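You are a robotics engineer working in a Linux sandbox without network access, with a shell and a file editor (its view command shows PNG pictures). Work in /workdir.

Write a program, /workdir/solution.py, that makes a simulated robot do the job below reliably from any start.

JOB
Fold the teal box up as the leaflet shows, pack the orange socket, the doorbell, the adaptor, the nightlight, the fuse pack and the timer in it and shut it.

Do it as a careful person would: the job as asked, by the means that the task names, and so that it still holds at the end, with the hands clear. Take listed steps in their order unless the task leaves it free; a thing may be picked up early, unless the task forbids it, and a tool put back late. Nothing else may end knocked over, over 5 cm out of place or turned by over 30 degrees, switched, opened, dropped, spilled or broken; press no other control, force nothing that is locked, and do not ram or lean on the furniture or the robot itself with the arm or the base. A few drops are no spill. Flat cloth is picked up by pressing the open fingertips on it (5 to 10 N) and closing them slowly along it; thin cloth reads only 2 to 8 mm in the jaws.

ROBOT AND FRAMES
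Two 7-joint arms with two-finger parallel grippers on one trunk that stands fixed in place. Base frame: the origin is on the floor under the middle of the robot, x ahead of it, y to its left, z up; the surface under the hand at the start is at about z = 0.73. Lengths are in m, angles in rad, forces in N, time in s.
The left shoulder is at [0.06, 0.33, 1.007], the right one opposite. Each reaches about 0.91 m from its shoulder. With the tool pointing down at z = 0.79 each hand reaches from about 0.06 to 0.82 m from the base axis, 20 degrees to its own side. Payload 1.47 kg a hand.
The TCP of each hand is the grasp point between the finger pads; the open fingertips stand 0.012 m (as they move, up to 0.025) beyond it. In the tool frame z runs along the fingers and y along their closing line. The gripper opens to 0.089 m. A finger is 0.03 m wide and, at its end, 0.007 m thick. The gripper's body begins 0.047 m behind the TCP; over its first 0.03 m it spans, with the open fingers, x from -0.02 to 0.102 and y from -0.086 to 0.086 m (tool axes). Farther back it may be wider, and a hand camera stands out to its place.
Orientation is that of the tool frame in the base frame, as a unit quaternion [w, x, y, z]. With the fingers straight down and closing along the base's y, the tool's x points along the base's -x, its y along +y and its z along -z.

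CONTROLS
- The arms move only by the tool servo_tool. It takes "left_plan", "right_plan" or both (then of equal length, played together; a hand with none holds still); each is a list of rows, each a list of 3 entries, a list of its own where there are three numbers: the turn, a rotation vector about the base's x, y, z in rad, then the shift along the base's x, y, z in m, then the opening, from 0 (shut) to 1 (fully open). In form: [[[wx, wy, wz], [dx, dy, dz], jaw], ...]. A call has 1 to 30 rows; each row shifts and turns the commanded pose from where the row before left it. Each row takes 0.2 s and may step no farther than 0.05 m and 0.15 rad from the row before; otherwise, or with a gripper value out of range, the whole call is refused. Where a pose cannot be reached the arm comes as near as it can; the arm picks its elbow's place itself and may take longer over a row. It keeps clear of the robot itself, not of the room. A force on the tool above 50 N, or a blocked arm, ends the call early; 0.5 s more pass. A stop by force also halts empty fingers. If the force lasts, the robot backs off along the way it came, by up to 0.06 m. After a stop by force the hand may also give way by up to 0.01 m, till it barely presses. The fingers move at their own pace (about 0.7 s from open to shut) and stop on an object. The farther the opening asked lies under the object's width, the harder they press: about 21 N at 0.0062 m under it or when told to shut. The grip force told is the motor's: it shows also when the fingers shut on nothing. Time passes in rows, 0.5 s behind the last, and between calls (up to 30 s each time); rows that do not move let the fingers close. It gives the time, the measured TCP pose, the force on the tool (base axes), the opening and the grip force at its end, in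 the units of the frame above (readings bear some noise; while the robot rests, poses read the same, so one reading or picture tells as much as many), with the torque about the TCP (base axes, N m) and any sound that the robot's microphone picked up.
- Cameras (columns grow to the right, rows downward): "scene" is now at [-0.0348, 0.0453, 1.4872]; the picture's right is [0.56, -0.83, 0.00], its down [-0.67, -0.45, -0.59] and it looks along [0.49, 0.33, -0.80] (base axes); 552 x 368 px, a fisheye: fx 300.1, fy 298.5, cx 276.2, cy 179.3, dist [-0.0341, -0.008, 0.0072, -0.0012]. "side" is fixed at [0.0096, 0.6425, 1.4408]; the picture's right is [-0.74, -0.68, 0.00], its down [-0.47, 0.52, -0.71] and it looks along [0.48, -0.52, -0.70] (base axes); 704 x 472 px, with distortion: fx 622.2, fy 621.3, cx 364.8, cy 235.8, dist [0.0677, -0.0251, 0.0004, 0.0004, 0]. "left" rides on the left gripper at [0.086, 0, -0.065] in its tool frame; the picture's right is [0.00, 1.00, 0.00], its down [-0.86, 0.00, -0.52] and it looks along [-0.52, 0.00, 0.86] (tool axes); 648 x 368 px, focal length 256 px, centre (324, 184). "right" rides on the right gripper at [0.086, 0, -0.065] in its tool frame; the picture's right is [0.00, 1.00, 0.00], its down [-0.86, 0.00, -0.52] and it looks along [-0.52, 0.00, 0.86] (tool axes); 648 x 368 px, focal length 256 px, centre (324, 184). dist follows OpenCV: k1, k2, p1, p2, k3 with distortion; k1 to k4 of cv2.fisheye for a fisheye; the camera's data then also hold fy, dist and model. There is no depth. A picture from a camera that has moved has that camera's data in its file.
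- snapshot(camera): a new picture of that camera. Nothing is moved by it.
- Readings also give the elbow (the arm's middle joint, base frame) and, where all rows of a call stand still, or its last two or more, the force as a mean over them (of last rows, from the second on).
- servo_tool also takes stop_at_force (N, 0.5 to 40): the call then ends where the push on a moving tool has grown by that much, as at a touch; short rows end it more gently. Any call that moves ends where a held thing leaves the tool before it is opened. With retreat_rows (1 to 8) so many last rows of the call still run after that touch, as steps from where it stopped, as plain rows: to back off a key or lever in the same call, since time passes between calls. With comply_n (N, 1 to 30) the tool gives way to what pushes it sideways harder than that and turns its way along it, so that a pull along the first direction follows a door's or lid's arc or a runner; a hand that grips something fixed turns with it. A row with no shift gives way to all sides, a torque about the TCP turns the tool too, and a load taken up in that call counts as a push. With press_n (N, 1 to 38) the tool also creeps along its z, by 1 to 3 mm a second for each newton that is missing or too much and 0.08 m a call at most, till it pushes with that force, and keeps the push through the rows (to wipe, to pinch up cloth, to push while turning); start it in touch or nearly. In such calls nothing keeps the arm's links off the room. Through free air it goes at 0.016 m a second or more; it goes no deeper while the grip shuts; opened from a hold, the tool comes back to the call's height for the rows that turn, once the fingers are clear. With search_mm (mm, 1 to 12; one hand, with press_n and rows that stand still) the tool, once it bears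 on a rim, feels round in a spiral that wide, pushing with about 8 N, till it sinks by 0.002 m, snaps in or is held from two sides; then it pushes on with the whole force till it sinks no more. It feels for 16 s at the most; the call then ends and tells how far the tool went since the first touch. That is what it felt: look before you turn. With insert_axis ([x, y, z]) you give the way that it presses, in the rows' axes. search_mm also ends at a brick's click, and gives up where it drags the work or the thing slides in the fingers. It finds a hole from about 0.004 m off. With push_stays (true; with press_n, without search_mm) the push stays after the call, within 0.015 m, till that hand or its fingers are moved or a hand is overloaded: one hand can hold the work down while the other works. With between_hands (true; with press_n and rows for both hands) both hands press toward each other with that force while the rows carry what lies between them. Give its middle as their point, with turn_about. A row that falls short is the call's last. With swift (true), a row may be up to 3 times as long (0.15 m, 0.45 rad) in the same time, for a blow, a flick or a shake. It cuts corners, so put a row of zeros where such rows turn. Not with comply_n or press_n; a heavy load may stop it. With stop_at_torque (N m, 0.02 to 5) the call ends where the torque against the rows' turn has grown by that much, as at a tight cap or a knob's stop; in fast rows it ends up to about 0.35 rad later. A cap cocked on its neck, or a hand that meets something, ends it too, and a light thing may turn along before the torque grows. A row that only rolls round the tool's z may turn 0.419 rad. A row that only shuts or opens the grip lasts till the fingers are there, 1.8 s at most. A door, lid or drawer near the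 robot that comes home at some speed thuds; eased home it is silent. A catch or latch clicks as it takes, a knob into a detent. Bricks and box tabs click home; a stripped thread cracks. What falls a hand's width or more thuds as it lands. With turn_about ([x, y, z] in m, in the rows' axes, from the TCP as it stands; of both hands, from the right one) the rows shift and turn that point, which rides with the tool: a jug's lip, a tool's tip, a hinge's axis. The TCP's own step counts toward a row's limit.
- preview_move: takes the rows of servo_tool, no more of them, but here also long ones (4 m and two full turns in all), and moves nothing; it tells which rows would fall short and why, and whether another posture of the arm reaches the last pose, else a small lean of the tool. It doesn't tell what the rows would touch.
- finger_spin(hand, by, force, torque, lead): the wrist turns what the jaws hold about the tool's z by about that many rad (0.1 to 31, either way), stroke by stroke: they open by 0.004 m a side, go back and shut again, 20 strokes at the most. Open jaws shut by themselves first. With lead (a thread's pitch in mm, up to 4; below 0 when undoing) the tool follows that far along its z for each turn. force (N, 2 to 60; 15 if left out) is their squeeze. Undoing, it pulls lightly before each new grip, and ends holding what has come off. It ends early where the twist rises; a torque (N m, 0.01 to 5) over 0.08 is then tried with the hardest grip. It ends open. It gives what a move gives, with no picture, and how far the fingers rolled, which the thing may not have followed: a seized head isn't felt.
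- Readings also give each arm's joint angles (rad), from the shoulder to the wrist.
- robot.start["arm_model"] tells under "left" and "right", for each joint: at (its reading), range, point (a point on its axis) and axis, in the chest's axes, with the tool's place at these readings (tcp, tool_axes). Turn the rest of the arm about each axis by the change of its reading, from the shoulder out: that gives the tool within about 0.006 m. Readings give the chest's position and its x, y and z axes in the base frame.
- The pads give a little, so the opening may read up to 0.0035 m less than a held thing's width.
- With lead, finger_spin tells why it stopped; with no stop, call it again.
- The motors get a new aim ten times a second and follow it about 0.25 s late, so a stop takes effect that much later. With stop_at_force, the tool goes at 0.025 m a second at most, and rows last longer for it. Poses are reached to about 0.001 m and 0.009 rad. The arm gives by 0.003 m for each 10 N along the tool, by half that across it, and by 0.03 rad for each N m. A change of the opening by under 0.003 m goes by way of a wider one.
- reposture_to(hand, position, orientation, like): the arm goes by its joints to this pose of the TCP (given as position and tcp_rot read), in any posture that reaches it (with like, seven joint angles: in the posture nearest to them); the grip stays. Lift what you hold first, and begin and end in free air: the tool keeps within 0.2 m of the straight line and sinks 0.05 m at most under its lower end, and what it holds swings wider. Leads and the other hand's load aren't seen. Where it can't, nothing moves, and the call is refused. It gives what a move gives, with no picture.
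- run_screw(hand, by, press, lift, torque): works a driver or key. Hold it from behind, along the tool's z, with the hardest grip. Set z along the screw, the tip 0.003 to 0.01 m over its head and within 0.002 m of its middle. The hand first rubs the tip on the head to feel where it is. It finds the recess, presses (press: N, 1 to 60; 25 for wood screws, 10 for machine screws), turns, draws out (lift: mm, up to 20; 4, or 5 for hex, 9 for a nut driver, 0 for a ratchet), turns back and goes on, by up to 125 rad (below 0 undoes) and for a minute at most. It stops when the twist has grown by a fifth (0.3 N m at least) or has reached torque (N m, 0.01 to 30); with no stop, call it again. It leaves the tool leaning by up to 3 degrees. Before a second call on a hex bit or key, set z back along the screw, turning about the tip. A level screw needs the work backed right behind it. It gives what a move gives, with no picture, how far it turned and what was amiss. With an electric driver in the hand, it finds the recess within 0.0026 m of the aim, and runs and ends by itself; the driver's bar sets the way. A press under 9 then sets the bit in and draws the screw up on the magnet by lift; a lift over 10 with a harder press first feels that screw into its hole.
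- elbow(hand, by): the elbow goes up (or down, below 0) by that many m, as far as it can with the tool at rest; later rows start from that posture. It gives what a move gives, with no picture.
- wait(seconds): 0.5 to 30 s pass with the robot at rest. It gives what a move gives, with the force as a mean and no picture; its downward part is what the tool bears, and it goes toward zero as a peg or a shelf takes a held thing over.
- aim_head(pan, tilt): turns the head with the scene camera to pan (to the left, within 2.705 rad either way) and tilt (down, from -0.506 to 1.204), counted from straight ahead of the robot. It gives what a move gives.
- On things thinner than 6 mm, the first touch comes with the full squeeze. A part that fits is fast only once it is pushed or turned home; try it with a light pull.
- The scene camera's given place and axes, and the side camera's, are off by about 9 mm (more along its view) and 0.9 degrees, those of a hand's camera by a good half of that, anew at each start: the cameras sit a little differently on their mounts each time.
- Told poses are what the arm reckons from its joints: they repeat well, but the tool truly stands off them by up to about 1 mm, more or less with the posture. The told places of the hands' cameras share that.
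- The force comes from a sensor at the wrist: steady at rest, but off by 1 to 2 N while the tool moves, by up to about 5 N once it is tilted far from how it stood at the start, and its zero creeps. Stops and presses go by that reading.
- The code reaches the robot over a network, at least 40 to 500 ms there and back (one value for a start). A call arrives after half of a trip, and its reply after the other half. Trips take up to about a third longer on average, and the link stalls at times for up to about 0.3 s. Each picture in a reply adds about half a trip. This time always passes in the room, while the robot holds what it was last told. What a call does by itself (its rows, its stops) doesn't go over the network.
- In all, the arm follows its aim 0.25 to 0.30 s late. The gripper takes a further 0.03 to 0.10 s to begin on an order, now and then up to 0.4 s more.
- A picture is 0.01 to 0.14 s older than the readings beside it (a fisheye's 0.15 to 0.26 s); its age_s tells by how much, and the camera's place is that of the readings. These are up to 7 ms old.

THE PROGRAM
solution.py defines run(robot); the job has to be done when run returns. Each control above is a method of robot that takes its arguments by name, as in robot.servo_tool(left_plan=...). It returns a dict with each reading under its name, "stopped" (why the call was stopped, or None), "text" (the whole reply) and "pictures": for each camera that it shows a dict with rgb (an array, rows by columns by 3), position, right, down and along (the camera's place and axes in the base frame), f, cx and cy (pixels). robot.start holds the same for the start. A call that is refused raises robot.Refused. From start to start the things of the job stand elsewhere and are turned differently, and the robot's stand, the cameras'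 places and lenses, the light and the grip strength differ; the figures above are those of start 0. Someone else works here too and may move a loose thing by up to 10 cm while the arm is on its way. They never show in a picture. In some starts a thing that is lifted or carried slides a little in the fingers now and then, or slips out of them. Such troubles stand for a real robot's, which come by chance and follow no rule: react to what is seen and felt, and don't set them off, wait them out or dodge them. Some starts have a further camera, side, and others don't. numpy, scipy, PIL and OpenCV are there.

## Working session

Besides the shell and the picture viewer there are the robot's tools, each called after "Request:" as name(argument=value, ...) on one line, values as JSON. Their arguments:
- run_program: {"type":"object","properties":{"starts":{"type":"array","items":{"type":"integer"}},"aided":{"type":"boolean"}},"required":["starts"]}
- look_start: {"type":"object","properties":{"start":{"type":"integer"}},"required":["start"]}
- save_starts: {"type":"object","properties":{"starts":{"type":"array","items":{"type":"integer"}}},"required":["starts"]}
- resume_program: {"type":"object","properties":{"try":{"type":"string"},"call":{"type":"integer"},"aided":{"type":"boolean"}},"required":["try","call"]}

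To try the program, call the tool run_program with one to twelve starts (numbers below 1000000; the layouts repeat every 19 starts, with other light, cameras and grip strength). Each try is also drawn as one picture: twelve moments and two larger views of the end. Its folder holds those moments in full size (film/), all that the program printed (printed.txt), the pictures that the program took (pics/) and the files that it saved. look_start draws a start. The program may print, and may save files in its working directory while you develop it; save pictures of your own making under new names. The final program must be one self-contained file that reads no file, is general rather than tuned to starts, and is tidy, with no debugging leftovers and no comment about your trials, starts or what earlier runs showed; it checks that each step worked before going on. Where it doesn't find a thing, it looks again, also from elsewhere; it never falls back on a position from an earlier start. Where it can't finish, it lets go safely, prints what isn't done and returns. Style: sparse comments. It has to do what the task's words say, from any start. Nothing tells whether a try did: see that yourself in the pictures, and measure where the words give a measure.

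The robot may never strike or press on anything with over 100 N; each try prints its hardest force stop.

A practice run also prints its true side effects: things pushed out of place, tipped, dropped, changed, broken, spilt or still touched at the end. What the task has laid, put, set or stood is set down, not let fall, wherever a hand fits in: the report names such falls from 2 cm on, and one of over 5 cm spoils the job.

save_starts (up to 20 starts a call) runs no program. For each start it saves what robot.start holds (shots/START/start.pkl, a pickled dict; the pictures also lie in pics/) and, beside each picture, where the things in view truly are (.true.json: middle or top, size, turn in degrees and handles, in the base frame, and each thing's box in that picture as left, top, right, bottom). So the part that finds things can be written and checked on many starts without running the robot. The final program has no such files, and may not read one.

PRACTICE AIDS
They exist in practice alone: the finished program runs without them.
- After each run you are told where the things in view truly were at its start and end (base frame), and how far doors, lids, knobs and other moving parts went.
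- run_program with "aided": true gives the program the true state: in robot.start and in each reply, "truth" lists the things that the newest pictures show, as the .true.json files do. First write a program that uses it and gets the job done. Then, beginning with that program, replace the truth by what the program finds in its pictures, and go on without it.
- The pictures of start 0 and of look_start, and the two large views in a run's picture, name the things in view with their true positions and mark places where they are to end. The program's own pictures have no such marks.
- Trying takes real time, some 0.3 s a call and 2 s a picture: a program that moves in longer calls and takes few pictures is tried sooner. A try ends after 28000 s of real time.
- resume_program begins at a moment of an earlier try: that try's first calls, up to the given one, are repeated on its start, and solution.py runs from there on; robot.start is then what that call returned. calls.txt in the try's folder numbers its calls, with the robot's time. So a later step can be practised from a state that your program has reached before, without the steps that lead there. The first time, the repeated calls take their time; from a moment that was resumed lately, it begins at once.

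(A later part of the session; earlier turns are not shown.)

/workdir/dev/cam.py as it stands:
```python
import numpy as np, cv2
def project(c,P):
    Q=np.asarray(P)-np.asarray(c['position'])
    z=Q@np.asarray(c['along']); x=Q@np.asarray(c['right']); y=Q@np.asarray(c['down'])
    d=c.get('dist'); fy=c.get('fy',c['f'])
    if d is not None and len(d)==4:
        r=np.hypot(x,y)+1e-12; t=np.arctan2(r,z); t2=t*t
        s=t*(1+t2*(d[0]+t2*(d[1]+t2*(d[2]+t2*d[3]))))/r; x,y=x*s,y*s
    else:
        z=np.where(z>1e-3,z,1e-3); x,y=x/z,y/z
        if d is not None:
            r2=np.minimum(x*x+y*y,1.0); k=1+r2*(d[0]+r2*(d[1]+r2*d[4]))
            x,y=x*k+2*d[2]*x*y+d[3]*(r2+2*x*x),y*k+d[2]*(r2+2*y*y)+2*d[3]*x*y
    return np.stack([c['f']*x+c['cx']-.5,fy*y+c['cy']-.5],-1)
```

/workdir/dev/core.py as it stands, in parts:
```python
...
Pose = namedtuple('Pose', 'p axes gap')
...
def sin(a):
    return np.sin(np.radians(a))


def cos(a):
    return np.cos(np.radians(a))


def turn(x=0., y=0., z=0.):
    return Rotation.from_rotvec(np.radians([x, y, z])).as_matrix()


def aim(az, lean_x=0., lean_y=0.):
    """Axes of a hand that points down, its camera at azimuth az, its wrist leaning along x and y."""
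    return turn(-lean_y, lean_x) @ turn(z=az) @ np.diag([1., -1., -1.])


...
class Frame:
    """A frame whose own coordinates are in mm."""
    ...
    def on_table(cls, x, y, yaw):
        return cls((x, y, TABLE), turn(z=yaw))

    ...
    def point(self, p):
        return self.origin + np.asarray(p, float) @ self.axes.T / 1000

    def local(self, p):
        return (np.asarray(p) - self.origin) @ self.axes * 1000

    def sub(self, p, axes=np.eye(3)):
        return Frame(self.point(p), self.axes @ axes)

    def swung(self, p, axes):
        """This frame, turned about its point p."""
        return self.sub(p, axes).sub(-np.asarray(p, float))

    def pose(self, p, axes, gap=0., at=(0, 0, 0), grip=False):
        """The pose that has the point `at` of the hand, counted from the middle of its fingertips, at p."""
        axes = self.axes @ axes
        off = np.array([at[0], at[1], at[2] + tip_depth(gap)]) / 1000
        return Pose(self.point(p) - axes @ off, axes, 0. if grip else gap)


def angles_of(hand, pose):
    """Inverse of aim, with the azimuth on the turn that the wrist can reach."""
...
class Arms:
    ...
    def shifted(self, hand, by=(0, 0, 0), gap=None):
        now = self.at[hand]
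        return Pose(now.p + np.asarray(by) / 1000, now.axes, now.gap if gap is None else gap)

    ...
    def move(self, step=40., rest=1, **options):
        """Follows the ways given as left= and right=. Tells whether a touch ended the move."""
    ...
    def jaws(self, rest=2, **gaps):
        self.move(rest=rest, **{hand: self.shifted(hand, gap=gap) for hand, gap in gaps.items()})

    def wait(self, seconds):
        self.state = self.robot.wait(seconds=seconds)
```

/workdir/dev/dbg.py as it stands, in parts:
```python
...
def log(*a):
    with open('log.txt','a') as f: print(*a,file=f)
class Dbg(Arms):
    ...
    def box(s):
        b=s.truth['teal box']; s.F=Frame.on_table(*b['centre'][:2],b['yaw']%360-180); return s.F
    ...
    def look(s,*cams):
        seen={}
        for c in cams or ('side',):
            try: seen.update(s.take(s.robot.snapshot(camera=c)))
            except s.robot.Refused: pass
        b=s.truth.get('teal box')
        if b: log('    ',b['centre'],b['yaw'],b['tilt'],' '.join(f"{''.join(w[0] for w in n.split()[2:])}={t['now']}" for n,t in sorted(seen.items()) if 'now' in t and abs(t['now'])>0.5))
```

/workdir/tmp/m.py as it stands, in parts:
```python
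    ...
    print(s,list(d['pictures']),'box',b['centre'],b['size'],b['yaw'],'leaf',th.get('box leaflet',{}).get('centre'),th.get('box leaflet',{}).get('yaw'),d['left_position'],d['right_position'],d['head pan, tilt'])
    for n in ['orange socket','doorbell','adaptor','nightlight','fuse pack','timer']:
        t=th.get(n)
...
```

View /workdir/tmp/a.png

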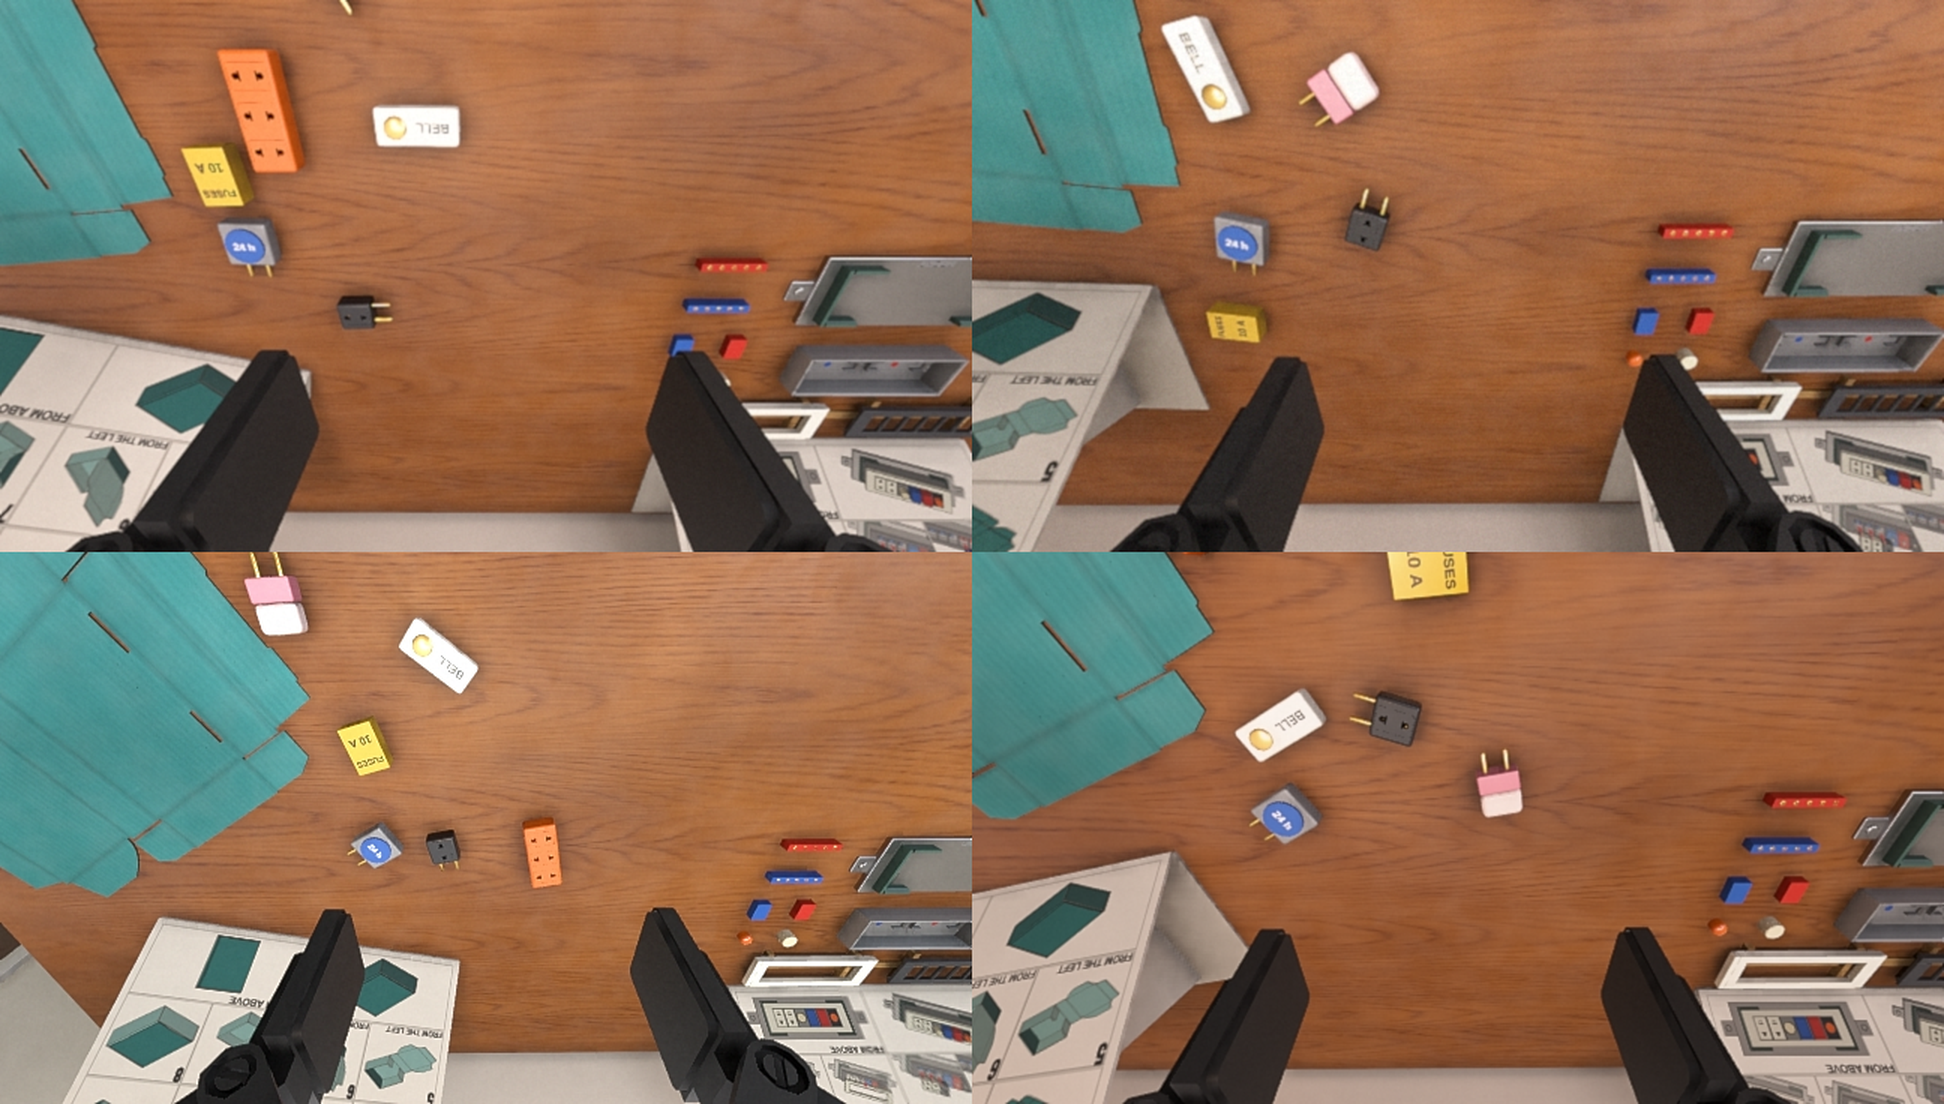

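```bash
cd /workdir
cat > tmp/layout.py <<'E'
import numpy as np, itertools, sys
from scipy.optimize import linprog
# name: length, width, pins, lengthwise grip allowed
I={'socket':(90,37,0,0),'bell':(68,30,0,1),'fuse':(50,34,0,1),'adaptor':(54,34,18,0),'night':(60,36,18,0),'timer':(62,44,18,0)}
N=list(I)
def rects(n,rot,grip,off):
    L,W,P,_=I[n]
    body=[(-L/2,L/2-P,-W/2,W/2)]+([(L/2-P,L/2,-12,12)] if P else [])
    if grip==0:
        c=-P/2+off*(L-P-32)/2*0.6
        f=lambda t:[(c-16,c+16,W/2,W/2+t),(c-16,c+16,-W/2-t,-W/2)]
    else: f=lambda t:[(L/2,L/2+t,-16,16),(-L/2-t,-L/2,-16,16)]
    def R(rs):
        for _ in range(rot): rs=[(-r[3],-r[2],r[0],r[1]) for r in rs]
        return rs
    return R(body),R(f(8.5)),R(f(14.5))
def solve(order,cfg,pos):
    G={n:rects(n,*cfg[n]) for n in N}; ix={n:2*i for i,n in enumerate(N)}
    A=[];b=[]
    def con(terms,rhs):
        r=np.zeros(13); r[12]=1
        for k,v in terms: r[k]+=v
        A.append(r); b.append(rhs)
    for n in N:
        for rs,lim in((G[n][0],(-85,85,-69.5,62.5)),(G[n][2],(-90,90,-69.5,66.5))):
            for r in rs:
                con([(ix[n],-1)],r[0]-lim[0]);con([(ix[n],1)],lim[1]-r[1]);con([(ix[n]+1,-1)],r[2]-lim[2]);con([(ix[n]+1,1)],lim[3]-r[3])
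    for i,n in enumerate(order):
        for m in order[:i]:
            for r in G[n][0]+G[n][1]:
                for q in G[m][0]:
                    d=pos[n]-pos[m]
                    o=[(d[0]+r[0]-q[1],0,1,r[0]-q[1]),(-d[0]+q[0]-r[1],0,-1,q[0]-r[1]),(d[1]+r[2]-q[3],1,1,r[2]-q[3]),(-d[1]+q[2]-r[3],1,-1,q[2]-r[3])]
                    _,k,s,c=max(o); con([(ix[n]+k,-s),(ix[m]+k,s)],c)
    c=np.zeros(13);c[12]=-1
    r=linprog(c,A_ub=A,b_ub=b,bounds=[(None,None)]*13)
    return r.x[12],{n:r.x[ix[n]:ix[n]+2] for n in N}
rng=np.random.default_rng(int(sys.argv[1])); best=-99
import time; t0=time.time()
rc=lambda n:(rng.integers(4),rng.integers(1+I[n][3]),rng.integers(-1,2))
while time.time()-t0<200:
    order=list(rng.permutation(N)); cfg={n:rc(n) for n in N}; pos={n:rng.uniform(-1,1,2)*(60,45) for n in N}
    s,pos=solve(order,cfg,pos)
    for it in range(1200):
        o,c,p=list(order),dict(cfg),dict(pos); k=rng.random(); n,m=rng.choice(N,2,replace=False)
        if k<.25: o.remove(n); o.insert(rng.integers(6),n)
        elif k<.6: c[n]=rc(n)
        elif k<.8: p[n],p[m]=p[m],p[n]
        else: p[n]=p[n]+rng.normal(0,25,2)
        t,p=solve(o,c,p)
        if t>s+np.log(rng.random())*1.0*(1-it/1200): s,order,cfg,pos=t,o,c,p
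        if s>best+1e-6: best=s; B=(s,[(str(n),tuple(map(int,cfg[n])),pos[n].round(1).tolist()) for n in order])
print(B)
E
(python3 tmp/layout.py 1 & python3 tmp/layout.py 2; wait)
```

```text
(np.float64(4.125), [('timer', (2, 0, -1), [44.2, 25.9]), ('night', (3, 0, 1), [53.4, -35.4]), ('adaptor', (0, 0, -1), [0.0, -10.2]), ('socket', (2, 0, 1), [-35.9, 29.4]), ('bell', (3, 0, 1), [-56.4, -31.4]), ('fuse', (2, 1, 1), [-2.2, -48.4])])
(np.float64(4.0), [('adaptor', (0, 0, 0), [-53.0, 5.5]), ('bell', (0, 1, 1), [-19.0, 43.5]), ('fuse', (1, 0, -1), [-54.5, -40.5]), ('socket', (3, 0, 1), [-3.5, -20.5]), ('night', (2, 0, 0), [51.0, -33.0]), ('timer', (2, 0, 1), [50.0, 19.5])])
```

```bash
cd /workdir; sed -n '/^def rise/,$p' runs/029_start9/solution.py; cat runs/029_start9/log.txt | head -24| cut -c1-200 | sed 's/  */ /g; s/\[ /[/g'; python3 -c "
import pickle
s=pickle.load(open('shots/9/start.pkl','rb')); print(s['arm_model']['right'])"
```

```text
def rise(e):
    return np.array([0, -cos(e), sin(e)])


def lid_frame(box, back, lid):
    """Origin in the lid's hinge, x along it, y out of the lid's inner face, z toward the flap."""
    return box.sub((0, -74, 1.5) + 49 * rise(back), turn(x=90 - lid))


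def carried(grip_frame, grip, frame):
    """The pose that brings a held thing from grip_frame to frame."""
    axes = frame.axes @ grip_frame.axes.T
    return Pose(frame.point(grip_frame.local(grip.p)), axes @ grip.axes, grip.gap)


def on_lid(lid, su, u, s, n, gap, lean=20, **how):
    """The jaws astride the lid from above, the wrist leaning toward the wing on side su."""
    return lid.pose((su * u, n, s), aim(90 - 90 * su, lean * su), gap, **how)


def lid_grip(lid, su, s=88, gap=8, **how):
    return on_lid(lid, su, 25 + (s - 88) * 0.364, s, 2.5, gap, **how)


def squeeze_flap(a, lid):
    def at(angle, r=30, behind=5):
        n, s = r * sin(angle) + 1.5, 138 + r * cos(angle) + 3
        return on_lid(lid, 1, 25 + (s - 88) * 0.364, s, (n - behind) / 2, n + behind)
    a.move(right=[lid_grip(lid, 1, 215, 36), on_lid(lid, 1, 55, 170, 6, 36)], rest=2, tag='over')
    a.move(right=[on_lid(lid, 1, 44, 142, 8, 38)] + [at(t) for t in (100, 115, 130, 140, 150)], step=8, rest=2, tag='150')
    a.look('right')
    a.move(right=[lid_grip(lid, 1, 88, 20), lid_grip(lid, 1, grip=True)], step=8, rest=3, tag='shut')
    a.look('right', 'side')


def fold_wing(a, lid, hand, su, gap=21, hold=15):
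    def held(angle, gap, s=97, **how):
        wing = lid.swung((87 * su, 0, 0), turn(z=su * angle))
        return on_lid(wing, su, 87 + 27 + (s - 97) * 0.2, s, 0, gap, 12, **how)

    def fork(angle, behind=6, r=30, s=92):
        n = r * sin(angle) + 1.5
        return on_lid(lid, su, 87 + r * cos(angle) + 16, s, (n - behind) / 2, n + behind)
    a.move(**{hand: [held(0, 36, 200), held(0, 36)]}, step=25, tag='astride')
    a.move(**{hand: [held(0, 20), held(0, 3, grip=True)]}, rest=3, tag='pinch')
    a.move(**{hand: [held(t, 3, grip=True) for t in range(5, 116, 5)]}, rest=2, tag='115'); a.look('side', hand)
    a.move(**{hand: [held(t, 3, grip=True) for t in range(110, 59, -5)]}, tag='60')
    a.move(**{hand: [held(60, 16)] * 3 + [held(60, 16, 150), on_lid(lid, su, 145, 150, 8, 34)]}, tag='out'); a.look(hand)
    a.move(**{hand: [on_lid(lid, su, 140, 92, 8, 34)]}, tag='beside')
    a.move(**{hand: [on_lid(lid, su, 112, 92, 9, 34)] + [fork(t) for t in (90, 105, 120, 132, 142)]}, step=8, rest=2, tag='142'); a.look('side', hand)
    a.move(**{hand: [on_lid(lid, su, 56, 92, gap / 2 - 0.5, gap)]}, step=8, rest=3, tag='max'); a.look('side', hand)
    a.wait(hold)
    a.move(**{hand: [fork(t) for t in (142, 132, 120, 105, 90)] + [on_lid(lid, su, 125, 92, 9, 36), on_lid(lid, su, 140, 200, 9, 36)]}, step=15, tag='back'); a.look('side', hand)


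def hand_over(a, lid, taker, giver, su):
    a.move(**{taker: [lid_grip(lid, su, 220, 40), lid_grip(lid, su, 160, 40)]}, tag='hand over')
    a.move(**{taker: lid_grip(lid, su, 88, 40)}, step=20)
    a.move(**{taker: [lid_grip(lid, su, 88, 24), lid_grip(lid, su, grip=True)]}, rest=4, tag='shut')
    a.move(**{giver: [lid_grip(lid, -su, 88, 24), lid_grip(lid, -su, 88, 40)]}, rest=2, tag='open')
    a.move(**{giver: lid_grip(lid, -su, 220, 40)})
def run(robot):
    a=Dbg(robot); a.look('side'); box=a.box()
    lid0=lid=lid_frame(box,44,51)
    squeeze_flap(a,lid)
    grip=a.at['right']
    a.jaws(left=36)
    a.move(left=[box.pose((-70,71.5,100),aim(0,-30),36),box.pose((-60,250,250),aim(0),0)],tag='away')
    up=lambda t,z:lid_frame(box.sub((0,0,z)).swung((0,76,0),turn(x=-t)),44,51)
    way=[up(t,t*0.7) for t in (0,5,13,26,39)]
    end=Frame((0.38,0,way[-1].origin[2]),turn(z=-90))
    way+=[Frame(way[-1].origin*(1-k)+k*end.origin,turn(z=box.yaw*(1-k)-90*k)) for k in (.25,.5,.75,1)]
    a.move(right=[carried(lid,grip,f) for f in way],tag='carry')
    a.F=lid=end
    fold_wing(a,lid,'left',-1)
    hand_over(a,lid,'left','right',-1)
    fold_wing(a,lid,'right',1)
    hand_over(a,lid,'right','left',1)
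    a.F=box
    a.move(left=box.pose((-60,250,300),aim(0),0))
    a.move(right=[carried(lid0,grip,f) for f in way[::-1]],tag='carry back')
    a.look('side')
    a.move(right=[on_lid(lid0,1,25,88,g/2-4,g) for g in (16,24,32,40,48,56,62)],rest=2,tag='open'); a.look('right')
    a.move(right=[on_lid(lid0,1,25,88,20,70),on_lid(lid0,1,65,200,20,70)],tag='out')
    a.look('right','side')
 [0.421, -0.031, 0.732] -174.0 0 fw=89.6 iw=97.7 ls=89.4 l=6.7 lf=61.0 rbe=98.6 rs=89.6 wt=82.7
[451.9] over |r [62.6 -226.1 189. ] e[-0.7 -0.2 -0.1] F[-0.9 0.3 -0.8] gap 36.0
[455.0] 150 |r [43.1 -192.2 147.4] e[-0.3 -0.2 0.6] F[1.8 -1.3 1.6] gap 21.9
 [0.42, -0.031, 0.732] -174.0 0 fw=89.9 iw=97.7 l=8.6 lf=143.9 rbe=98.6 rs=89.5 wt=82.8
[458.2] shut |r [32.8 -177.3 122.7] e[-0.6 0. -0.9] F[0. 1.3 -0.5] gap 8.4
 [0.421, -0.032, 0.732] -174.0 0 bw=44.9 fw=89.7 iw=97.7 l=5.5 lf=172.0 rs=89.5 wt=82.8
[460.1] |l [-43.3 70.2 44. ] e[0.1 -0.3 0.1] F[-0.3 0.6 -0.4] gap 35.7
[462.8] away |l [-59.5 250.3 273.3] e[0.5 0.3 -1. ] F[-0.6 0.5 0.3] gap 0.0
[468.5] carry |r [-39.7 1.4 281.6] e[-1.1 -0.2 -1.2] F[0.1 -0.1 -0.8] gap 8.4
[472.8] astride |l [-118.9 0.1 120.4] e[0.1 0.1 -0.3] F[-0.2 -0.2 0.1] gap 36.0
[474.9] pinch |l [-119. 0. 120.9] e[0.1 -0. -0.1] F[-0.3 -0.6 1. ] gap 3.3
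[480.6] 115 |l [-73.6 28.9 120.7] e[-0.2 -0.2 -0.3] F[-3.3 -0.5 0.1] gap 3.3
 [0.434, -0.001, 0.799] 89.0 47 bw=38.4 lbe=97.0 l=3.8 lf=172.0 rbe=98.6 rlw=114.4 rs=89.5
[484.1] 60 |l [-103.2 27.7 120.7] e[-0.2 -0.1 -0.3] F[-1.6 -1.2 0.3] gap 3.3
[488.1] out |l [-153.4 8. 172.1] e[-0.1 0. -0.8] F[-0.2 -0.3 -0.1] gap 33.9
 [0.434, 0.0, 0.8] 90.0 47 bw=38.4 lbe=97.0 ls=89.3 l=3.8 lf=172.0 rbe=98.6 rlw=59.7
[489.6] beside |l [-148.1 7.3 114.2] e[0.2 -0.7 -0.7] F[-0.2 -0.2 0.3] gap 33.9
[492.7] 142 |l [-89.3 8.1 114.3] e[-1.4 1.1 -1. ] F[-4. 0.7 0. ] gap 26.1
 [0.434, -0.002, 0.8] 90.0 47 bw=38.4 lbe=97.0 l=3.8 lf=172.0 rbe=98.6 rlw=133.3 rs=89.5
[495.0] max |l [-66.4 10.8 114.5] e[-1.9 0.8 -1. ] F[-6.9 -0.2 0.4] gap 24.0
 [0.435, -0.004, 0.799] 90.0 47 bw=38.4 lbe=97.0 l=3.9 lf=172.0 rbe=98.6 rlw=148.9 rs=89.5
[515.1] back |l [-148.9 8.7 221.9] e[-0.6 -0.3 -0.9] F[-0.1 -0.1 0.6] gap 36.9
 [0.434, 0.0, 0.8] 90.0 47 bw=38.3 lbe=97.0 ls=89.3 l=3.8 lf=172.0 rbe=98.5 rlw=88.9
[517.2] hand over |l [-59.7 2.6 181.5] e[-0.3 0.1 -0.9] F[-0.1 -0.5 0. ] gap 39.6
{'at': [0.50475, 0.08517, 0.148, 1.72439, -0.01257, 1.33413, -2.48552], 'range': [[-3.05433, 3.05433], [-2.02458, 2.05949], [-3.05433, 3.05433], [-0.05236, 3.15905], [-3.05433, 3.05433], [-1.65806, 3.10669], [-3.05433, 3.05433]], 'point': [[0.06, -0.33, 0.0], [0.06, -0.33, 0.0], [0.0818, -0.318, 0.2919], [0.1233, -0.2862, 0.2875], [0.4023, -0.073, 0.2822], [0.4023, -0.073, 0.2822], [0.4625, -0.0267, 0.1851]], 'axis': [[0.0, 0.0, 1.0], [-0.4836, 0.8753, 0.0], [0.0744, 0.0411, 0.9964], [-0.607, 0.7946, 0.0125], [0.7705, 0.5923, -0.2355], [-0.6094, 0.7929, 0.0003], [-0.0011, -0.0004, -1.0]], 'slides': [False, False, False, False, False, False, False], 'tcp': [0.4623, -0.0267, 0.0353], 'tool_axes': [[-1.0, 0.0007, 0.0011], [0.0007,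 1.0, -0.0004], [-0.0011, -0.0004, -1.0]]}
```

```bash
cd /workdir; cp dev/lid.py dev/lid_old.py
cat > dev/lid.py <<'E'

def rise(e):
    return np.array([0, -cos(e), sin(e)])


def lid_frame(box, back, lid):
    """Origin in the lid's hinge, x along it, y out of the lid's inner face, z toward the flap."""
    return box.sub((0, -74, 1.5) + 49 * rise(back), turn(x=90 - lid))


def flap_frame(lid, angle):
    return lid.sub((0, 0, 138), turn(x=-angle))


def wing_frame(lid, su, angle):
    return lid.swung((87 * su, 0, 0), turn(z=su * angle))


def tipped(box, angle):
    return box.swung((0, 76, 0), turn(x=-angle))


def on_lid(lid, su, u, s, n, gap, lean=20, **how):
    """The jaws astride the lid from above, the wrist leaning toward the wing on side su."""
    return lid.pose((su * u, n, s), aim(90 - 90 * su, lean * su), gap, **how)


def front_grip(box, gap=9, up=0, lean=0, **how):
    return box.pose((lean * (1.3 + up / 52), 71.5, 16 + abs(lean) / 4 + up), aim(0, lean), gap, **how)


def take_front(a, box, lean=0):
    a.move(left=[front_grip(box, 40, 110, lean), front_grip(box, 40, 45, lean)])
    a.move(left=[front_grip(box, 40, 0, lean), front_grip(box, 20, 0, lean), front_grip(box, lean=lean, grip=True)], step=20, rest=3, tag='front')


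def leave_front(a, box, lean=0):
    a.move(left=[front_grip(box, 36, 0, lean)] * 4 + [front_grip(box, 36, 50, lean)], step=20, rest=0)


def fold_wings(a, box, most=108):
    def held(angle, gap, up=0, **how):
        return on_lid(wing_frame(lid, su, angle), su, 112 + up * 0.364, 96 + up, 0, gap, **how)
    a.move(left=[front_grip(tipped(box, t), grip=True) for t in range(5, 41, 5)], tag='tip')
    lid = lid_frame(tipped(box, 40), 46, 53)
    a.look('side')
    for su in (1, -1):
        a.move(right=[held(0, 60, 130)], tag='over'); a.look('right')
        a.move(right=[held(0, 60, 60), held(0, 60)], step=25, tag='astride')
        a.move(right=[held(0, g) for g in (45, 30, 15)] + [held(0, 3, grip=True)], rest=3, tag='pinch')
        a.move(right=[held(t, 3, grip=True) for t in np.linspace(0, most, 17)], rest=2, tag='most'); a.look('side', 'right')
        a.move(right=[held(t, 3, grip=True) for t in np.linspace(most, 55, 9)], tag='55')
        a.move(right=[held(55, 20)] * 3 + [held(55, 20, 55), held(55, 20, 130)], tag='out'); a.look('right')
    a.move(left=[front_grip(tipped(box, t), grip=True) for t in range(35, -1, -5)], tag='untip')


def fold_flap(a, box, most=115):
    def held(angle, gap=3, r=10, **how):
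        k = angle / most
        return flap_frame(lid_frame(box, 44 - 11 * k, 51 - 5 * k), angle).pose((0, 0, r), aim(0), gap, **how)
    a.move(right=[held(0, 60, 70), held(0, 60)], step=20)
    a.move(right=[held(0, g) for g in (45, 30, 15)] + [held(0, grip=True)], rest=3, tag='pinch')
    a.move(right=[held(t, grip=True) for t in np.linspace(0, most, 20)], rest=5, tag='roll'); a.look('right')
    a.move(right=[held(t, grip=True) for t in np.linspace(most, 60, 10)])
    a.move(right=[held(60, 40)] * 4 + [held(60, 40, 70)], step=20); a.look('right', 'side')


def squeeze_flap(a, box, hold=15):
    lid = lid_frame(box, 44, 51)

    def fork(s, n, gap, **how):
        return lid.pose((0, n, s), aim(0), gap, **how)

    def push(angle, r=30, behind=5):
        n = r * sin(angle) + 1.5
        return fork(141 + r * cos(angle), (n - behind) / 2, n + behind)
    a.move(right=[fork(215, 40, 36), fork(215, 0, 36), fork(170, 6, 36)], rest=2, tag='over')
    a.move(right=[fork(142, 8, 38)] + [push(t) for t in (100, 115, 130, 140, 150)], step=8, rest=2, tag='150'); a.look('right')
    a.move(right=[fork(88, 2.5, 20), fork(88, 2.5, 8, grip=True)], step=8, rest=3, tag='shut'); a.look('right', 'side')
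    a.wait(hold)
    a.move(right=[fork(88, g / 2 - 4, g) for g in (16, 24, 32, 40, 48, 56, 62)], rest=2, tag='open')
    a.move(right=[fork(88, 20, 70), fork(200, 20, 70)], tag='out'); a.look('right', 'side')


def turn_box(a, box, goal, lean):
    way = [Frame(box.origin + k * (goal.origin - box.origin) + (0, 0, 0.004), turn(z=box.yaw + k * (goal.yaw - box.yaw)))
           for k in np.linspace(0, 1, 16)]
    a.move(left=[front_grip(f, lean=lean, grip=True) for f in way + [goal]], step=15, tag='turn')


def shut_lid(a, box):
    def touch(su, back, lid, wing, off=0):
        p = wing_frame(lid_frame(box, back, lid), su, wing).point((su * 111, -1.5 - off, 100))
        return box.pose(box.local(p), aim(90 - 90 * su, 30 * su), at=(-16, 0, 0))

    def both(way, **how):
        a.move(left=way(1), right=way(-1), **how)
    both(lambda su: [touch(su, 44, 51, 50, 25)._replace(p=touch(su, 44, 51, 50, 25).p + (0, 0, 0.1)), touch(su, 44, 51, 50, 25)], tag='beside')
    a.look('left', 'right', 'side')
    both(lambda su: [touch(su, 44, 51, w) for w in range(50, 97, 5)], step=8, rest=2, tag='wings'); a.look('left', 'right')
    path = [(44, 51), (60, 85), (78, 120), (86, 133), (88, 145), (88, 158)]
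    for (b0, e0), (b1, e1) in zip(path, path[1:]):
        both(lambda su: [touch(su, b0 + (b1 - b0) * k, e0 + (e1 - e0) * k, 95) for k in np.linspace(0, 1, 8)[1:]], tag=f'e{e1}'); a.look('left', 'right', 'side')


ITEMS = {
    'adaptor': (54, 34, 18, (-53, 5.5, 0), -9, 0),
    'doorbell': (68, 30, 0, (-19, 43.5, 0), 0, 90),
    'fuse pack': (50, 34, 0, (-54.5, -40.5, 90), -3, 0),
    'orange socket': (90, 37, 0, (-3.5, -20.5, 270), 10, 0),
    'nightlight': (60, 36, 18, (51, -33, 180), -9, 0),
    'timer': (62, 44, 18, (50, 19.5, 180), -7, 0)}


def pack(a, box):
    for name, (length, width, pins, (u, v, yaw), along, across) in ITEMS.items():
        t = a.truth[name]
        item = Frame.on_table(*t['centre'][:2], t['yaw'] - 90 * (t['size'][1] > t['size'][0]))
        goal = box.sub((u, v, 3), turn(z=yaw))
        size = length if across else width

        def at(f, az, gap, up, **how):
            return f.pose((along, 0, 9 + up), aim(az), gap, **how)

        def cost(az):
            c = []
            for f in (item, goal):
                p = at(f, az, size, 0)
                d = p.p - (0.06, 0.33, 0)
                c.append(abs(angles_of('left', p)[0] - np.degrees(np.arctan2(d[1], d[0]))))
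            return max(c)
        az = min((across, across + 180), key=cost)
        a.move(left=[at(item, az, size + 16, 130), at(item, az, size + 16, 40)], tag=name + f' {cost(az):.0f}'); a.look('left')
        a.move(left=at(item, az, size + 16, 0), step=15)
        a.move(left=at(item, az, size, 0, grip=True), rest=3, tag='grip')
        a.move(left=at(item, az, size, 70, grip=True), rest=5, tag='lift'); a.look('left')
        a.move(left=[at(goal, az, size, 70, grip=True)], tag='over')
        a.move(left=[at(goal, az, size, 25, grip=True)], step=15)
        a.move(left=at(goal, az, size, -4, grip=True), stop_at_force=3, tag='down')
        a.jaws(left=size + 4)
        a.move(left=[a.shifted('left', (0, 0, 20)), a.shifted('left', (0, 0, 120))], step=20, tag='up'); a.look('left')
        log(name, box.local(a.truth[name]['centre']).round(1), a.truth[name]['yaw'])
E
cat > dev/e1.py <<'E'
def run(robot):
    a=Dbg(robot); a.look('side','scene'); box=a.box()
    a.move(right=box.pose((0,-330,250),aim(0)))
    fold_wings(a,box)
    leave_front(a,box); take_front(a,box,-30)
    fold_flap(a,box); squeeze_flap(a,box)
    a.move(right=Pose(np.array([0.35,-0.42,1.0]),aim(0),0))
    goal=Frame.on_table(0.38,-0.06,90)
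    turn_box(a,box,goal,-30); leave_front(a,goal,-30)
    a.move(left=a.shifted('left',(0,0,100)))
    a.look('side','scene'); box=a.box()
    pack(a,box)
    a.look('side','scene'); box=a.box()
    shut_lid(a,box)
E
dev/mk dev/lid.py dev/e1.py
```

```text
(no output)
```

Request:
resume_program(try="025_start9", call=174, aided=true)

```text
start 9: the program crashed; ended at 426 s after 6 calls; force stops 0; side effects: pk box front is still touched; pk box inner is still touched; picture: runs/033_start9/film.png
truly, at the start (base frame, m): teal box middle [0.422, -0.035, 0.731], turned -175.0 degrees; orange socket middle [0.419, 0.262, 0.74], turned -180.0 degrees; teal box inside top [0.422, -0.037, 0.733], turned -175.0 degrees; doorbell middle [0.429, 0.384, 0.74], turned -91.0 degrees; adaptor middle [0.618, 0.311, 0.74], turned -179.0 degrees; nightlight middle [0.321, 0.336, 0.74], turned 120.0 degrees; fuse pack middle [0.469, 0.206, 0.74], turned -88.0 degrees; timer middle [0.543, 0.212, 0.74], turned 88.0 degrees; teal box left side middle [0.538, -0.025, 0.731], turned to 0.0 degrees (shut 90.0, open 0.0); teal box front wall middle [0.413, 0.063, 0.731], turned to -0.0 degrees (shut 90.0, open 0.0); teal box back wall middle [0.431, -0.133, 0.731], turned to -0.0 degrees (shut 90.0, open 0.0); teal box left front ear middle [0.529, 0.075, 0.731], turned to -0.0 degrees (shut 90.0, open 0.0); teal box left back ear middle [0.546, -0.122, 0.731], turned to 0.0 degrees (shut 90.0, open 0.0); teal box wall top middle [0.411, 0.091, 0.731], turned to -0.0 degrees (shut 90.0, open 0.0); teal box inner wall middle [0.408, 0.118, 0.731], turned to -0.0 degrees (shut 90.0, open 0.0); teal box right side middle [0.306, -0.045, 0.731], turned to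 0.0 degrees (shut 90.0, open 0.0)
truly, at the end (base frame, m): teal box middle [0.419, -0.014, 0.778], turned -174.0 degrees; orange socket middle [0.419, 0.262, 0.74], turned -180.0 degrees; teal box inside top [0.419, -0.014, 0.781], turned -174.0 degrees; doorbell middle [0.429, 0.384, 0.74], turned -91.0 degrees; adaptor middle [0.618, 0.311, 0.74], turned -179.0 degrees; nightlight middle [0.321, 0.336, 0.74], turned 120.0 degrees; fuse pack middle [0.469, 0.206, 0.74], turned -88.0 degrees; timer middle [0.543, 0.212, 0.74], turned 88.0 degrees; teal box wall top middle [0.41, 0.072, 0.771], turned to 82.4 degrees (shut 90.0, open 0.0); teal box inner wall middle [0.412, 0.054, 0.755], turned to 98.1 degrees (shut 90.0, open 0.0); teal box front wall middle [0.411, 0.059, 0.75], turned to 89.6 degrees (shut 90.0, open 0.0); teal box right side middle [0.326, -0.008, 0.797], turned to 89.6 degrees (shut 90.0, open 0.0); teal box left side middle [0.509, 0.011, 0.797], turned to 89.4 degrees (shut 90.0, open 0.0); teal box right back ear middle [0.358, -0.056, 0.84], turned to 98.7 degrees (shut 90.0, open 0.0); teal box left back ear middle [0.487, -0.043, 0.84], turned to 97.1 degrees (shut 90.0, open 0.0); teal box lid flap middle [0.425, -0.075, 1.033], turned to 1.2 degrees (shut 90.0, open 0.0)
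truly, parts that move: teal box left side turns from 90 (shut) to 0 (open) degrees: 0 at the start, 0 to 89.4 on the way, 89.4 at the end; teal box front wall turns from 90 (shut) to 0 (open) degrees: -0 at the start, -0 to 89.6 on the way, 89.6 at the end; teal box back wall turns from 90 (shut) to 0 (open) degrees: -0 at the start, -0 to -0 on the way, -0 at the end; teal box left front ear turns from 90 (shut) to 0 (open) degrees: -0 at the start, -0 to 89.6 on the way, 89.6 at the end; teal box left back ear turns from 90 (shut) to 0 (open) degrees: 0 at the start, 0 to 97.1 on the way, 97.1 at the end; teal box wall top turns from 90 (shut) to 0 (open) degrees: -0 at the start, -0 to 82.4 on the way, 82.4 at the end; teal box inner wall turns from 90 (shut) to 0 (open) degrees: -0 at the start, -0 to 98.1 on the way, 98.1 at the end; teal box right side turns from 90 (shut) to 0 (open) degrees: 0 at the start, 0 to 89.6 on the way, 89.6 at the end
Traceback (most recent call last):
  File "solution.py", line 349, in run
    fold_wings(a,box)
    ~~~~~~~~~~^^^^^^^
  File "solution.py", line 251, in fold_wings
    a.move(right=[held(0, 60, 130)], tag='over'); a.look('right')
    ~~~~~~^^^^^^^^^^^^^^^^^^^^^^^^^^^^^^^^^^^^^^
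  File "solution.py", line 187, in move
    try: return super().move(**k)
                ~~~~~~~~~~~~^^^^^
  File "solution.py", line 162, in move
    raise Failed(f'the {hand} hand cannot reach its place')
<run_path>.Failed: the right hand cannot reach its place
```

```bash
cd /workdir; dev/L 400; cat tmp/plan.py | head -60
```

```text
 [0.421, -0.032, 0.732] -174.0 0 fw=89.6 iw=98.1 lfe=89.6 ls=89.4 l=6.8 lf=1.2 rs=89.6 wt=82.4
[420.4] |r [-0.3 -330.5 274.8] e[-0.3 -0.5 0.5] F[0.5 -0.2 -0.6] gap 0.0
[422.9] tip |l [-1. 98.7 34.3] e[-1. -0.1 0.1] F[-1.1 1.2 3.8] gap 9.6
 [0.419, -0.014, 0.778] -174.0 40 fw=89.6 iw=98.1 lbe=97.1 lfe=89.6 ls=89.4 rbe=98.7 rs=89.6 wt=82.4
[425.7] over |r [133.6 -86.5 368.7] e[0. 0. 0.] F[-0.3 -0.3 -0.6] gap 60.3 || right hand out of reach, approached as far as the arm can: row 9 (row 9: the arm is stretched; short by 0.034 m and 0.035 rad)
    try: return super().move(**k)
                ~~~~~~~~~~~~^^^^^
  File "solution.py", line 162, in move
    raise Failed(f'the {hand} hand cannot reach its place')
<run_path>.Failed: the right hand cannot reach its place
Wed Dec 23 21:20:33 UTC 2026
import sys; sys.path.insert(0,'dev')
from cam import *
import pickle
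S=400
xs=np.arange(1.0,0.1,-1/S); ys=np.arange(0.6,-0.75,-1/S)
Y,X=np.meshgrid(ys,xs); P=np.stack([X,Y,0*X+0.731],-1)
ims=[]
for s in range(19):
    st=pickle.load(open(f'shots/{s}/start.pkl','rb'))
    c=st['pictures']['side']; uv=project(c,P).astype('f')
    o=cv2.remap(c['rgb'],uv[...,0],uv[...,1],cv2.INTER_LINEAR)
    for x in np.arange(0.2,1,0.1):
        for y in np.arange(-0.7,0.6,0.1): cv2.circle(o,(int((0.6-y)*S),int((1-x)*S)),1 if abs(y)>0.01 else 2,(255,255,0),-1)
    cv2.putText(o,str(s),(5,20),0,0.7,(255,255,0),2); ims.append(o)
ims.append(ims[0]*0)
for k in range(2):
    a=ims[10*k:10*k+10]+[ims[0]*0]*2
    cv2.imwrite(f'tmp/plan{k}.png',np.vstack([np.hstack(a[i:i+3]) for i in range(0,12,3)])[...,::-1])
```

```bash
cd /workdir; python3 - <<'E'
s=open('dev/lid.py').read()
a=s.index('def fold_wings'); b=s.index('def fold_flap')
s=s[:a]+'''def fold_wings(a, box, most=108):
    def held(angle, gap, out=0, behind=0, **how):
        return on_lid(wing_frame(lid, su, angle), su, 112 + out, 96 + out / 3, -behind, gap, **how)
    a.move(left=[front_grip(tipped(box, t), grip=True) for t in range(5, 41, 5)], tag='tip')
    lid = lid_frame(tipped(box, 40), 46, 53)
    a.look('side')
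    for su in (1, -1):
        a.move(right=[held(0, 60, 0, 130), held(0, 60, 45, 80), held(0, 60, 45)], tag='beside'); a.look('right')
        a.move(right=held(0, 60), step=25, tag='astride')
        a.move(right=[held(0, g) for g in (45, 30, 15)] + [held(0, 3, grip=True)], rest=3, tag='pinch')
        a.move(right=[held(t, 3, grip=True) for t in np.linspace(0, most, 17)], rest=2, tag='most'); a.look('side', 'right')
        a.move(right=[held(t, 3, grip=True) for t in np.linspace(most, 55, 9)], tag='55')
        a.move(right=[held(55, 20)] * 3 + [held(55, 20, 45), held(0, 20, 45), held(0, 20, 45, 80), held(0, 20, 0, 130)], tag='out'); a.look('right')
    a.move(right=box.pose((0, -310, 230), aim(0)))
    a.move(left=[front_grip(tipped(box, t), grip=True) for t in range(35, -1, -5)], tag='untip')


'''+s[b:]
open('dev/lid.py','w').write(s)
E
dev/mk dev/lid.py dev/e1.py
```

```text
(no output)
```

Request:
resume_program(try="025_start9", call=174, aided=true)

```text
start 9: the program crashed; ended at 426 s after 6 calls; force stops 0; side effects: pk box front is still touched; pk box inner is still touched; picture: runs/034_start9/film.png
truly, at the start (base frame, m): teal box middle [0.422, -0.035, 0.731], turned -175.0 degrees; orange socket middle [0.419, 0.262, 0.74], turned -180.0 degrees; teal box inside top [0.422, -0.037, 0.733], turned -175.0 degrees; doorbell middle [0.429, 0.384, 0.74], turned -91.0 degrees; adaptor middle [0.618, 0.311, 0.74], turned -179.0 degrees; nightlight middle [0.321, 0.336, 0.74], turned 120.0 degrees; fuse pack middle [0.469, 0.206, 0.74], turned -88.0 degrees; timer middle [0.543, 0.212, 0.74], turned 88.0 degrees; teal box left side middle [0.538, -0.025, 0.731], turned to 0.0 degrees (shut 90.0, open 0.0); teal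 box front wall middle [0.413, 0.063, 0.731], turned to -0.0 degrees (shut 90.0, open 0.0); teal box back wall middle [0.431, -0.133, 0.731], turned to -0.0 degrees (shut 90.0, open 0.0); teal box left front ear middle [0.529, 0.075, 0.731], turned to -0.0 degrees (shut 90.0, open 0.0); teal box left back ear middle [0.546, -0.122, 0.731], turned to 0.0 degrees (shut 90.0, open 0.0); teal box wall top middle [0.411, 0.091, 0.731], turned to -0.0 degrees (shut 90.0, open 0.0); teal box inner wall middle [0.408, 0.118, 0.731], turned to -0.0 degrees (shut 90.0, open 0.0); teal box right side middle [0.306, -0.045, 0.731], turned to 0.0 degrees (shut 90.0, open 0.0)
truly, at the end (base frame, m): teal box middle [0.419, -0.014, 0.778], turned -174.0 degrees; orange socket middle [0.419, 0.262, 0.74], turned -180.0 degrees; teal box inside top [0.419, -0.014, 0.78], turned -174.0 degrees; doorbell middle [0.429, 0.384, 0.74], turned -91.0 degrees; adaptor middle [0.618, 0.311, 0.74], turned -179.0 degrees; nightlight middle [0.321, 0.336, 0.74], turned 120.0 degrees; fuse pack middle [0.469, 0.206, 0.74], turned -88.0 degrees; timer middle [0.543, 0.212, 0.74], turned 88.0 degrees; teal box wall top middle [0.41, 0.072, 0.771], turned to 82.4 degrees (shut 90.0, open 0.0); teal box inner wall middle [0.412, 0.054, 0.755], turned to 98.1 degrees (shut 90.0, open 0.0); teal box front wall middle [0.411, 0.059, 0.75], turned to 89.6 degrees (shut 90.0, open 0.0); teal box left lid wing middle [0.53, -0.066, 0.946], turned to 0.1 degrees (shut 90.0, open 0.0); teal box right side middle [0.326, -0.007, 0.797], turned to 89.6 degrees (shut 90.0, open 0.0); teal box left side middle [0.508, 0.011, 0.797], turned to 89.4 degrees (shut 90.0, open 0.0); teal box right back ear middle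 [0.358, -0.056, 0.84], turned to 98.7 degrees (shut 90.0, open 0.0); teal box left back ear middle [0.486, -0.044, 0.84], turned to 97.1 degrees (shut 90.0, open 0.0)
truly, parts that move: teal box left side turns from 90 (shut) to 0 (open) degrees: 0 at the start, 0 to 89.4 on the way, 89.4 at the end; teal box front wall turns from 90 (shut) to 0 (open) degrees: -0 at the start, -0 to 89.6 on the way, 89.6 at the end; teal box back wall turns from 90 (shut) to 0 (open) degrees: -0 at the start, -0 to -0 on the way, -0 at the end; teal box left front ear turns from 90 (shut) to 0 (open) degrees: -0 at the start, -0 to 89.6 on the way, 89.6 at the end; teal box left back ear turns from 90 (shut) to 0 (open) degrees: 0 at the start, 0 to 97.1 on the way, 97.1 at the end; teal box wall top turns from 90 (shut) to 0 (open) degrees: -0 at the start, -0 to 82.4 on the way, 82.4 at the end; teal box inner wall turns from 90 (shut) to 0 (open) degrees: -0 at the start, -0 to 98.1 on the way, 98.1 at the end; teal box right side turns from 90 (shut) to 0 (open) degrees: 0 at the start, 0 to 89.6 on the way, 89.6 at the end
Traceback (most recent call last):
  File "solution.py", line 350, in run
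    fold_wings(a,box)
    ~~~~~~~~~~^^^^^^^
  File "solution.py", line 251, in fold_wings
    a.move(right=[held(0, 60, 0, 130), held(0, 60, 45, 80), held(0, 60, 45)], tag='beside'); a.look('right')
    ~~~~~~^^^^^^^^^^^^^^^^^^^^^^^^^^^^^^^^^^^^^^^^^^^^^^^^^^^^^^^^^^^^^^^^^^^^^^^^^^^^^^^^^
  File "solution.py", line 187, in move
    try: return super().move(**k)
                ~~~~~~~~~~~~^^^^^
  File "solution.py", line 162, in move
    raise Failed(f'the {hand} hand cannot reach its place')
<run_path>.Failed: the right hand cannot reach its place
```

```bash
cd /workdir; dev/L 300
```

```text
 [0.421, -0.032, 0.732] -174.0 0 fw=89.6 iw=98.1 lfe=89.6 ls=89.4 l=6.8 lf=1.2 rs=89.6 wt=82.4
[420.4] |r [0.3 -330. 275.4] e[0.3 -0. 1.1] F[0.5 -0.1 -0.6] gap 0.0
[422.9] tip |l [-0.8 98.5 34.4] e[-0.8 -0.3 0.2] F[-0.6 0.4 3.2] gap 9.6
 [0.418, -0.015, 0.778] -174.0 40 fw=89.6 iw=98.1 lbe=97.1 lfe=89.6 ls=89.4 rbe=98.7 rs=89.6 wt=82.3
[425.9] beside |r [162.5 -75.1 278.9] e[0. 0. 0.] F[-0.4 0. -0.8] gap 60.3 || right hand out of reach, approached as far as the arm can: row 10 (row 10: the arm is stretched; short by 0.041 m and 0.0 rad)
    try: return super().move(**k)
                ~~~~~~~~~~~~^^^^^
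  File "solution.py", line 162, in move
    raise Failed(f'the {hand} hand cannot reach its place')
<run_path>.Failed: the right hand cannot reach its place
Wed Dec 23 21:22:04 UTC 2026
```

```bash
cd /workdir; python3 tmp/plan.py; python3 -c "
import json,glob
for s in range(19):
    T={}
    for f in glob.glob(f'shots/{s}/pics/*.true.json'):
        for t in json.load(open(f))['things']: T[t['name']]=t
    b=T['teal box']; l=T.get('box leaflet',{})
    print(s,b['centre'][:2],b['yaw']%360-180,l.get('centre'),l.get('yaw'),len(T))
"
```

```text
0 [0.36, 0.038] -6.0 [0.658, -0.075, 0.863] -92.0 16
1 [0.466, -0.061] 0.0 None None 16
2 [0.483, -0.193] -1.0 None None 16
3 [0.452, -0.196] 17.0 None None 16
4 [0.539, -0.127] -33.0 None None 16
5 [0.459, -0.228] 32.0 None None 16
6 [0.382, -0.167] -1.0 [0.714, -0.131, 0.863] -105.0 16
7 [0.486, -0.064] 13.0 None None 16
8 [0.486, -0.101] 5.0 None None 16
9 [0.422, -0.035] 5.0 None None 16
10 [0.503, -0.128] -7.0 None None 16
11 [0.6, -0.181] 3.0 None None 16
12 [0.525, -0.052] 37.0 None None 16
13 [0.41, -0.159] 23.0 None None 16
14 [0.446, -0.164] -13.0 None None 16
15 [0.343, -0.042] -9.0 [0.706, -0.059, 0.863] -81.0 16
16 [0.402, 0.021] 26.0 None None 16
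17 [0.386, -0.214] -9.0 None None 16
18 [0.434, -0.07] -4.0 None None 16
```

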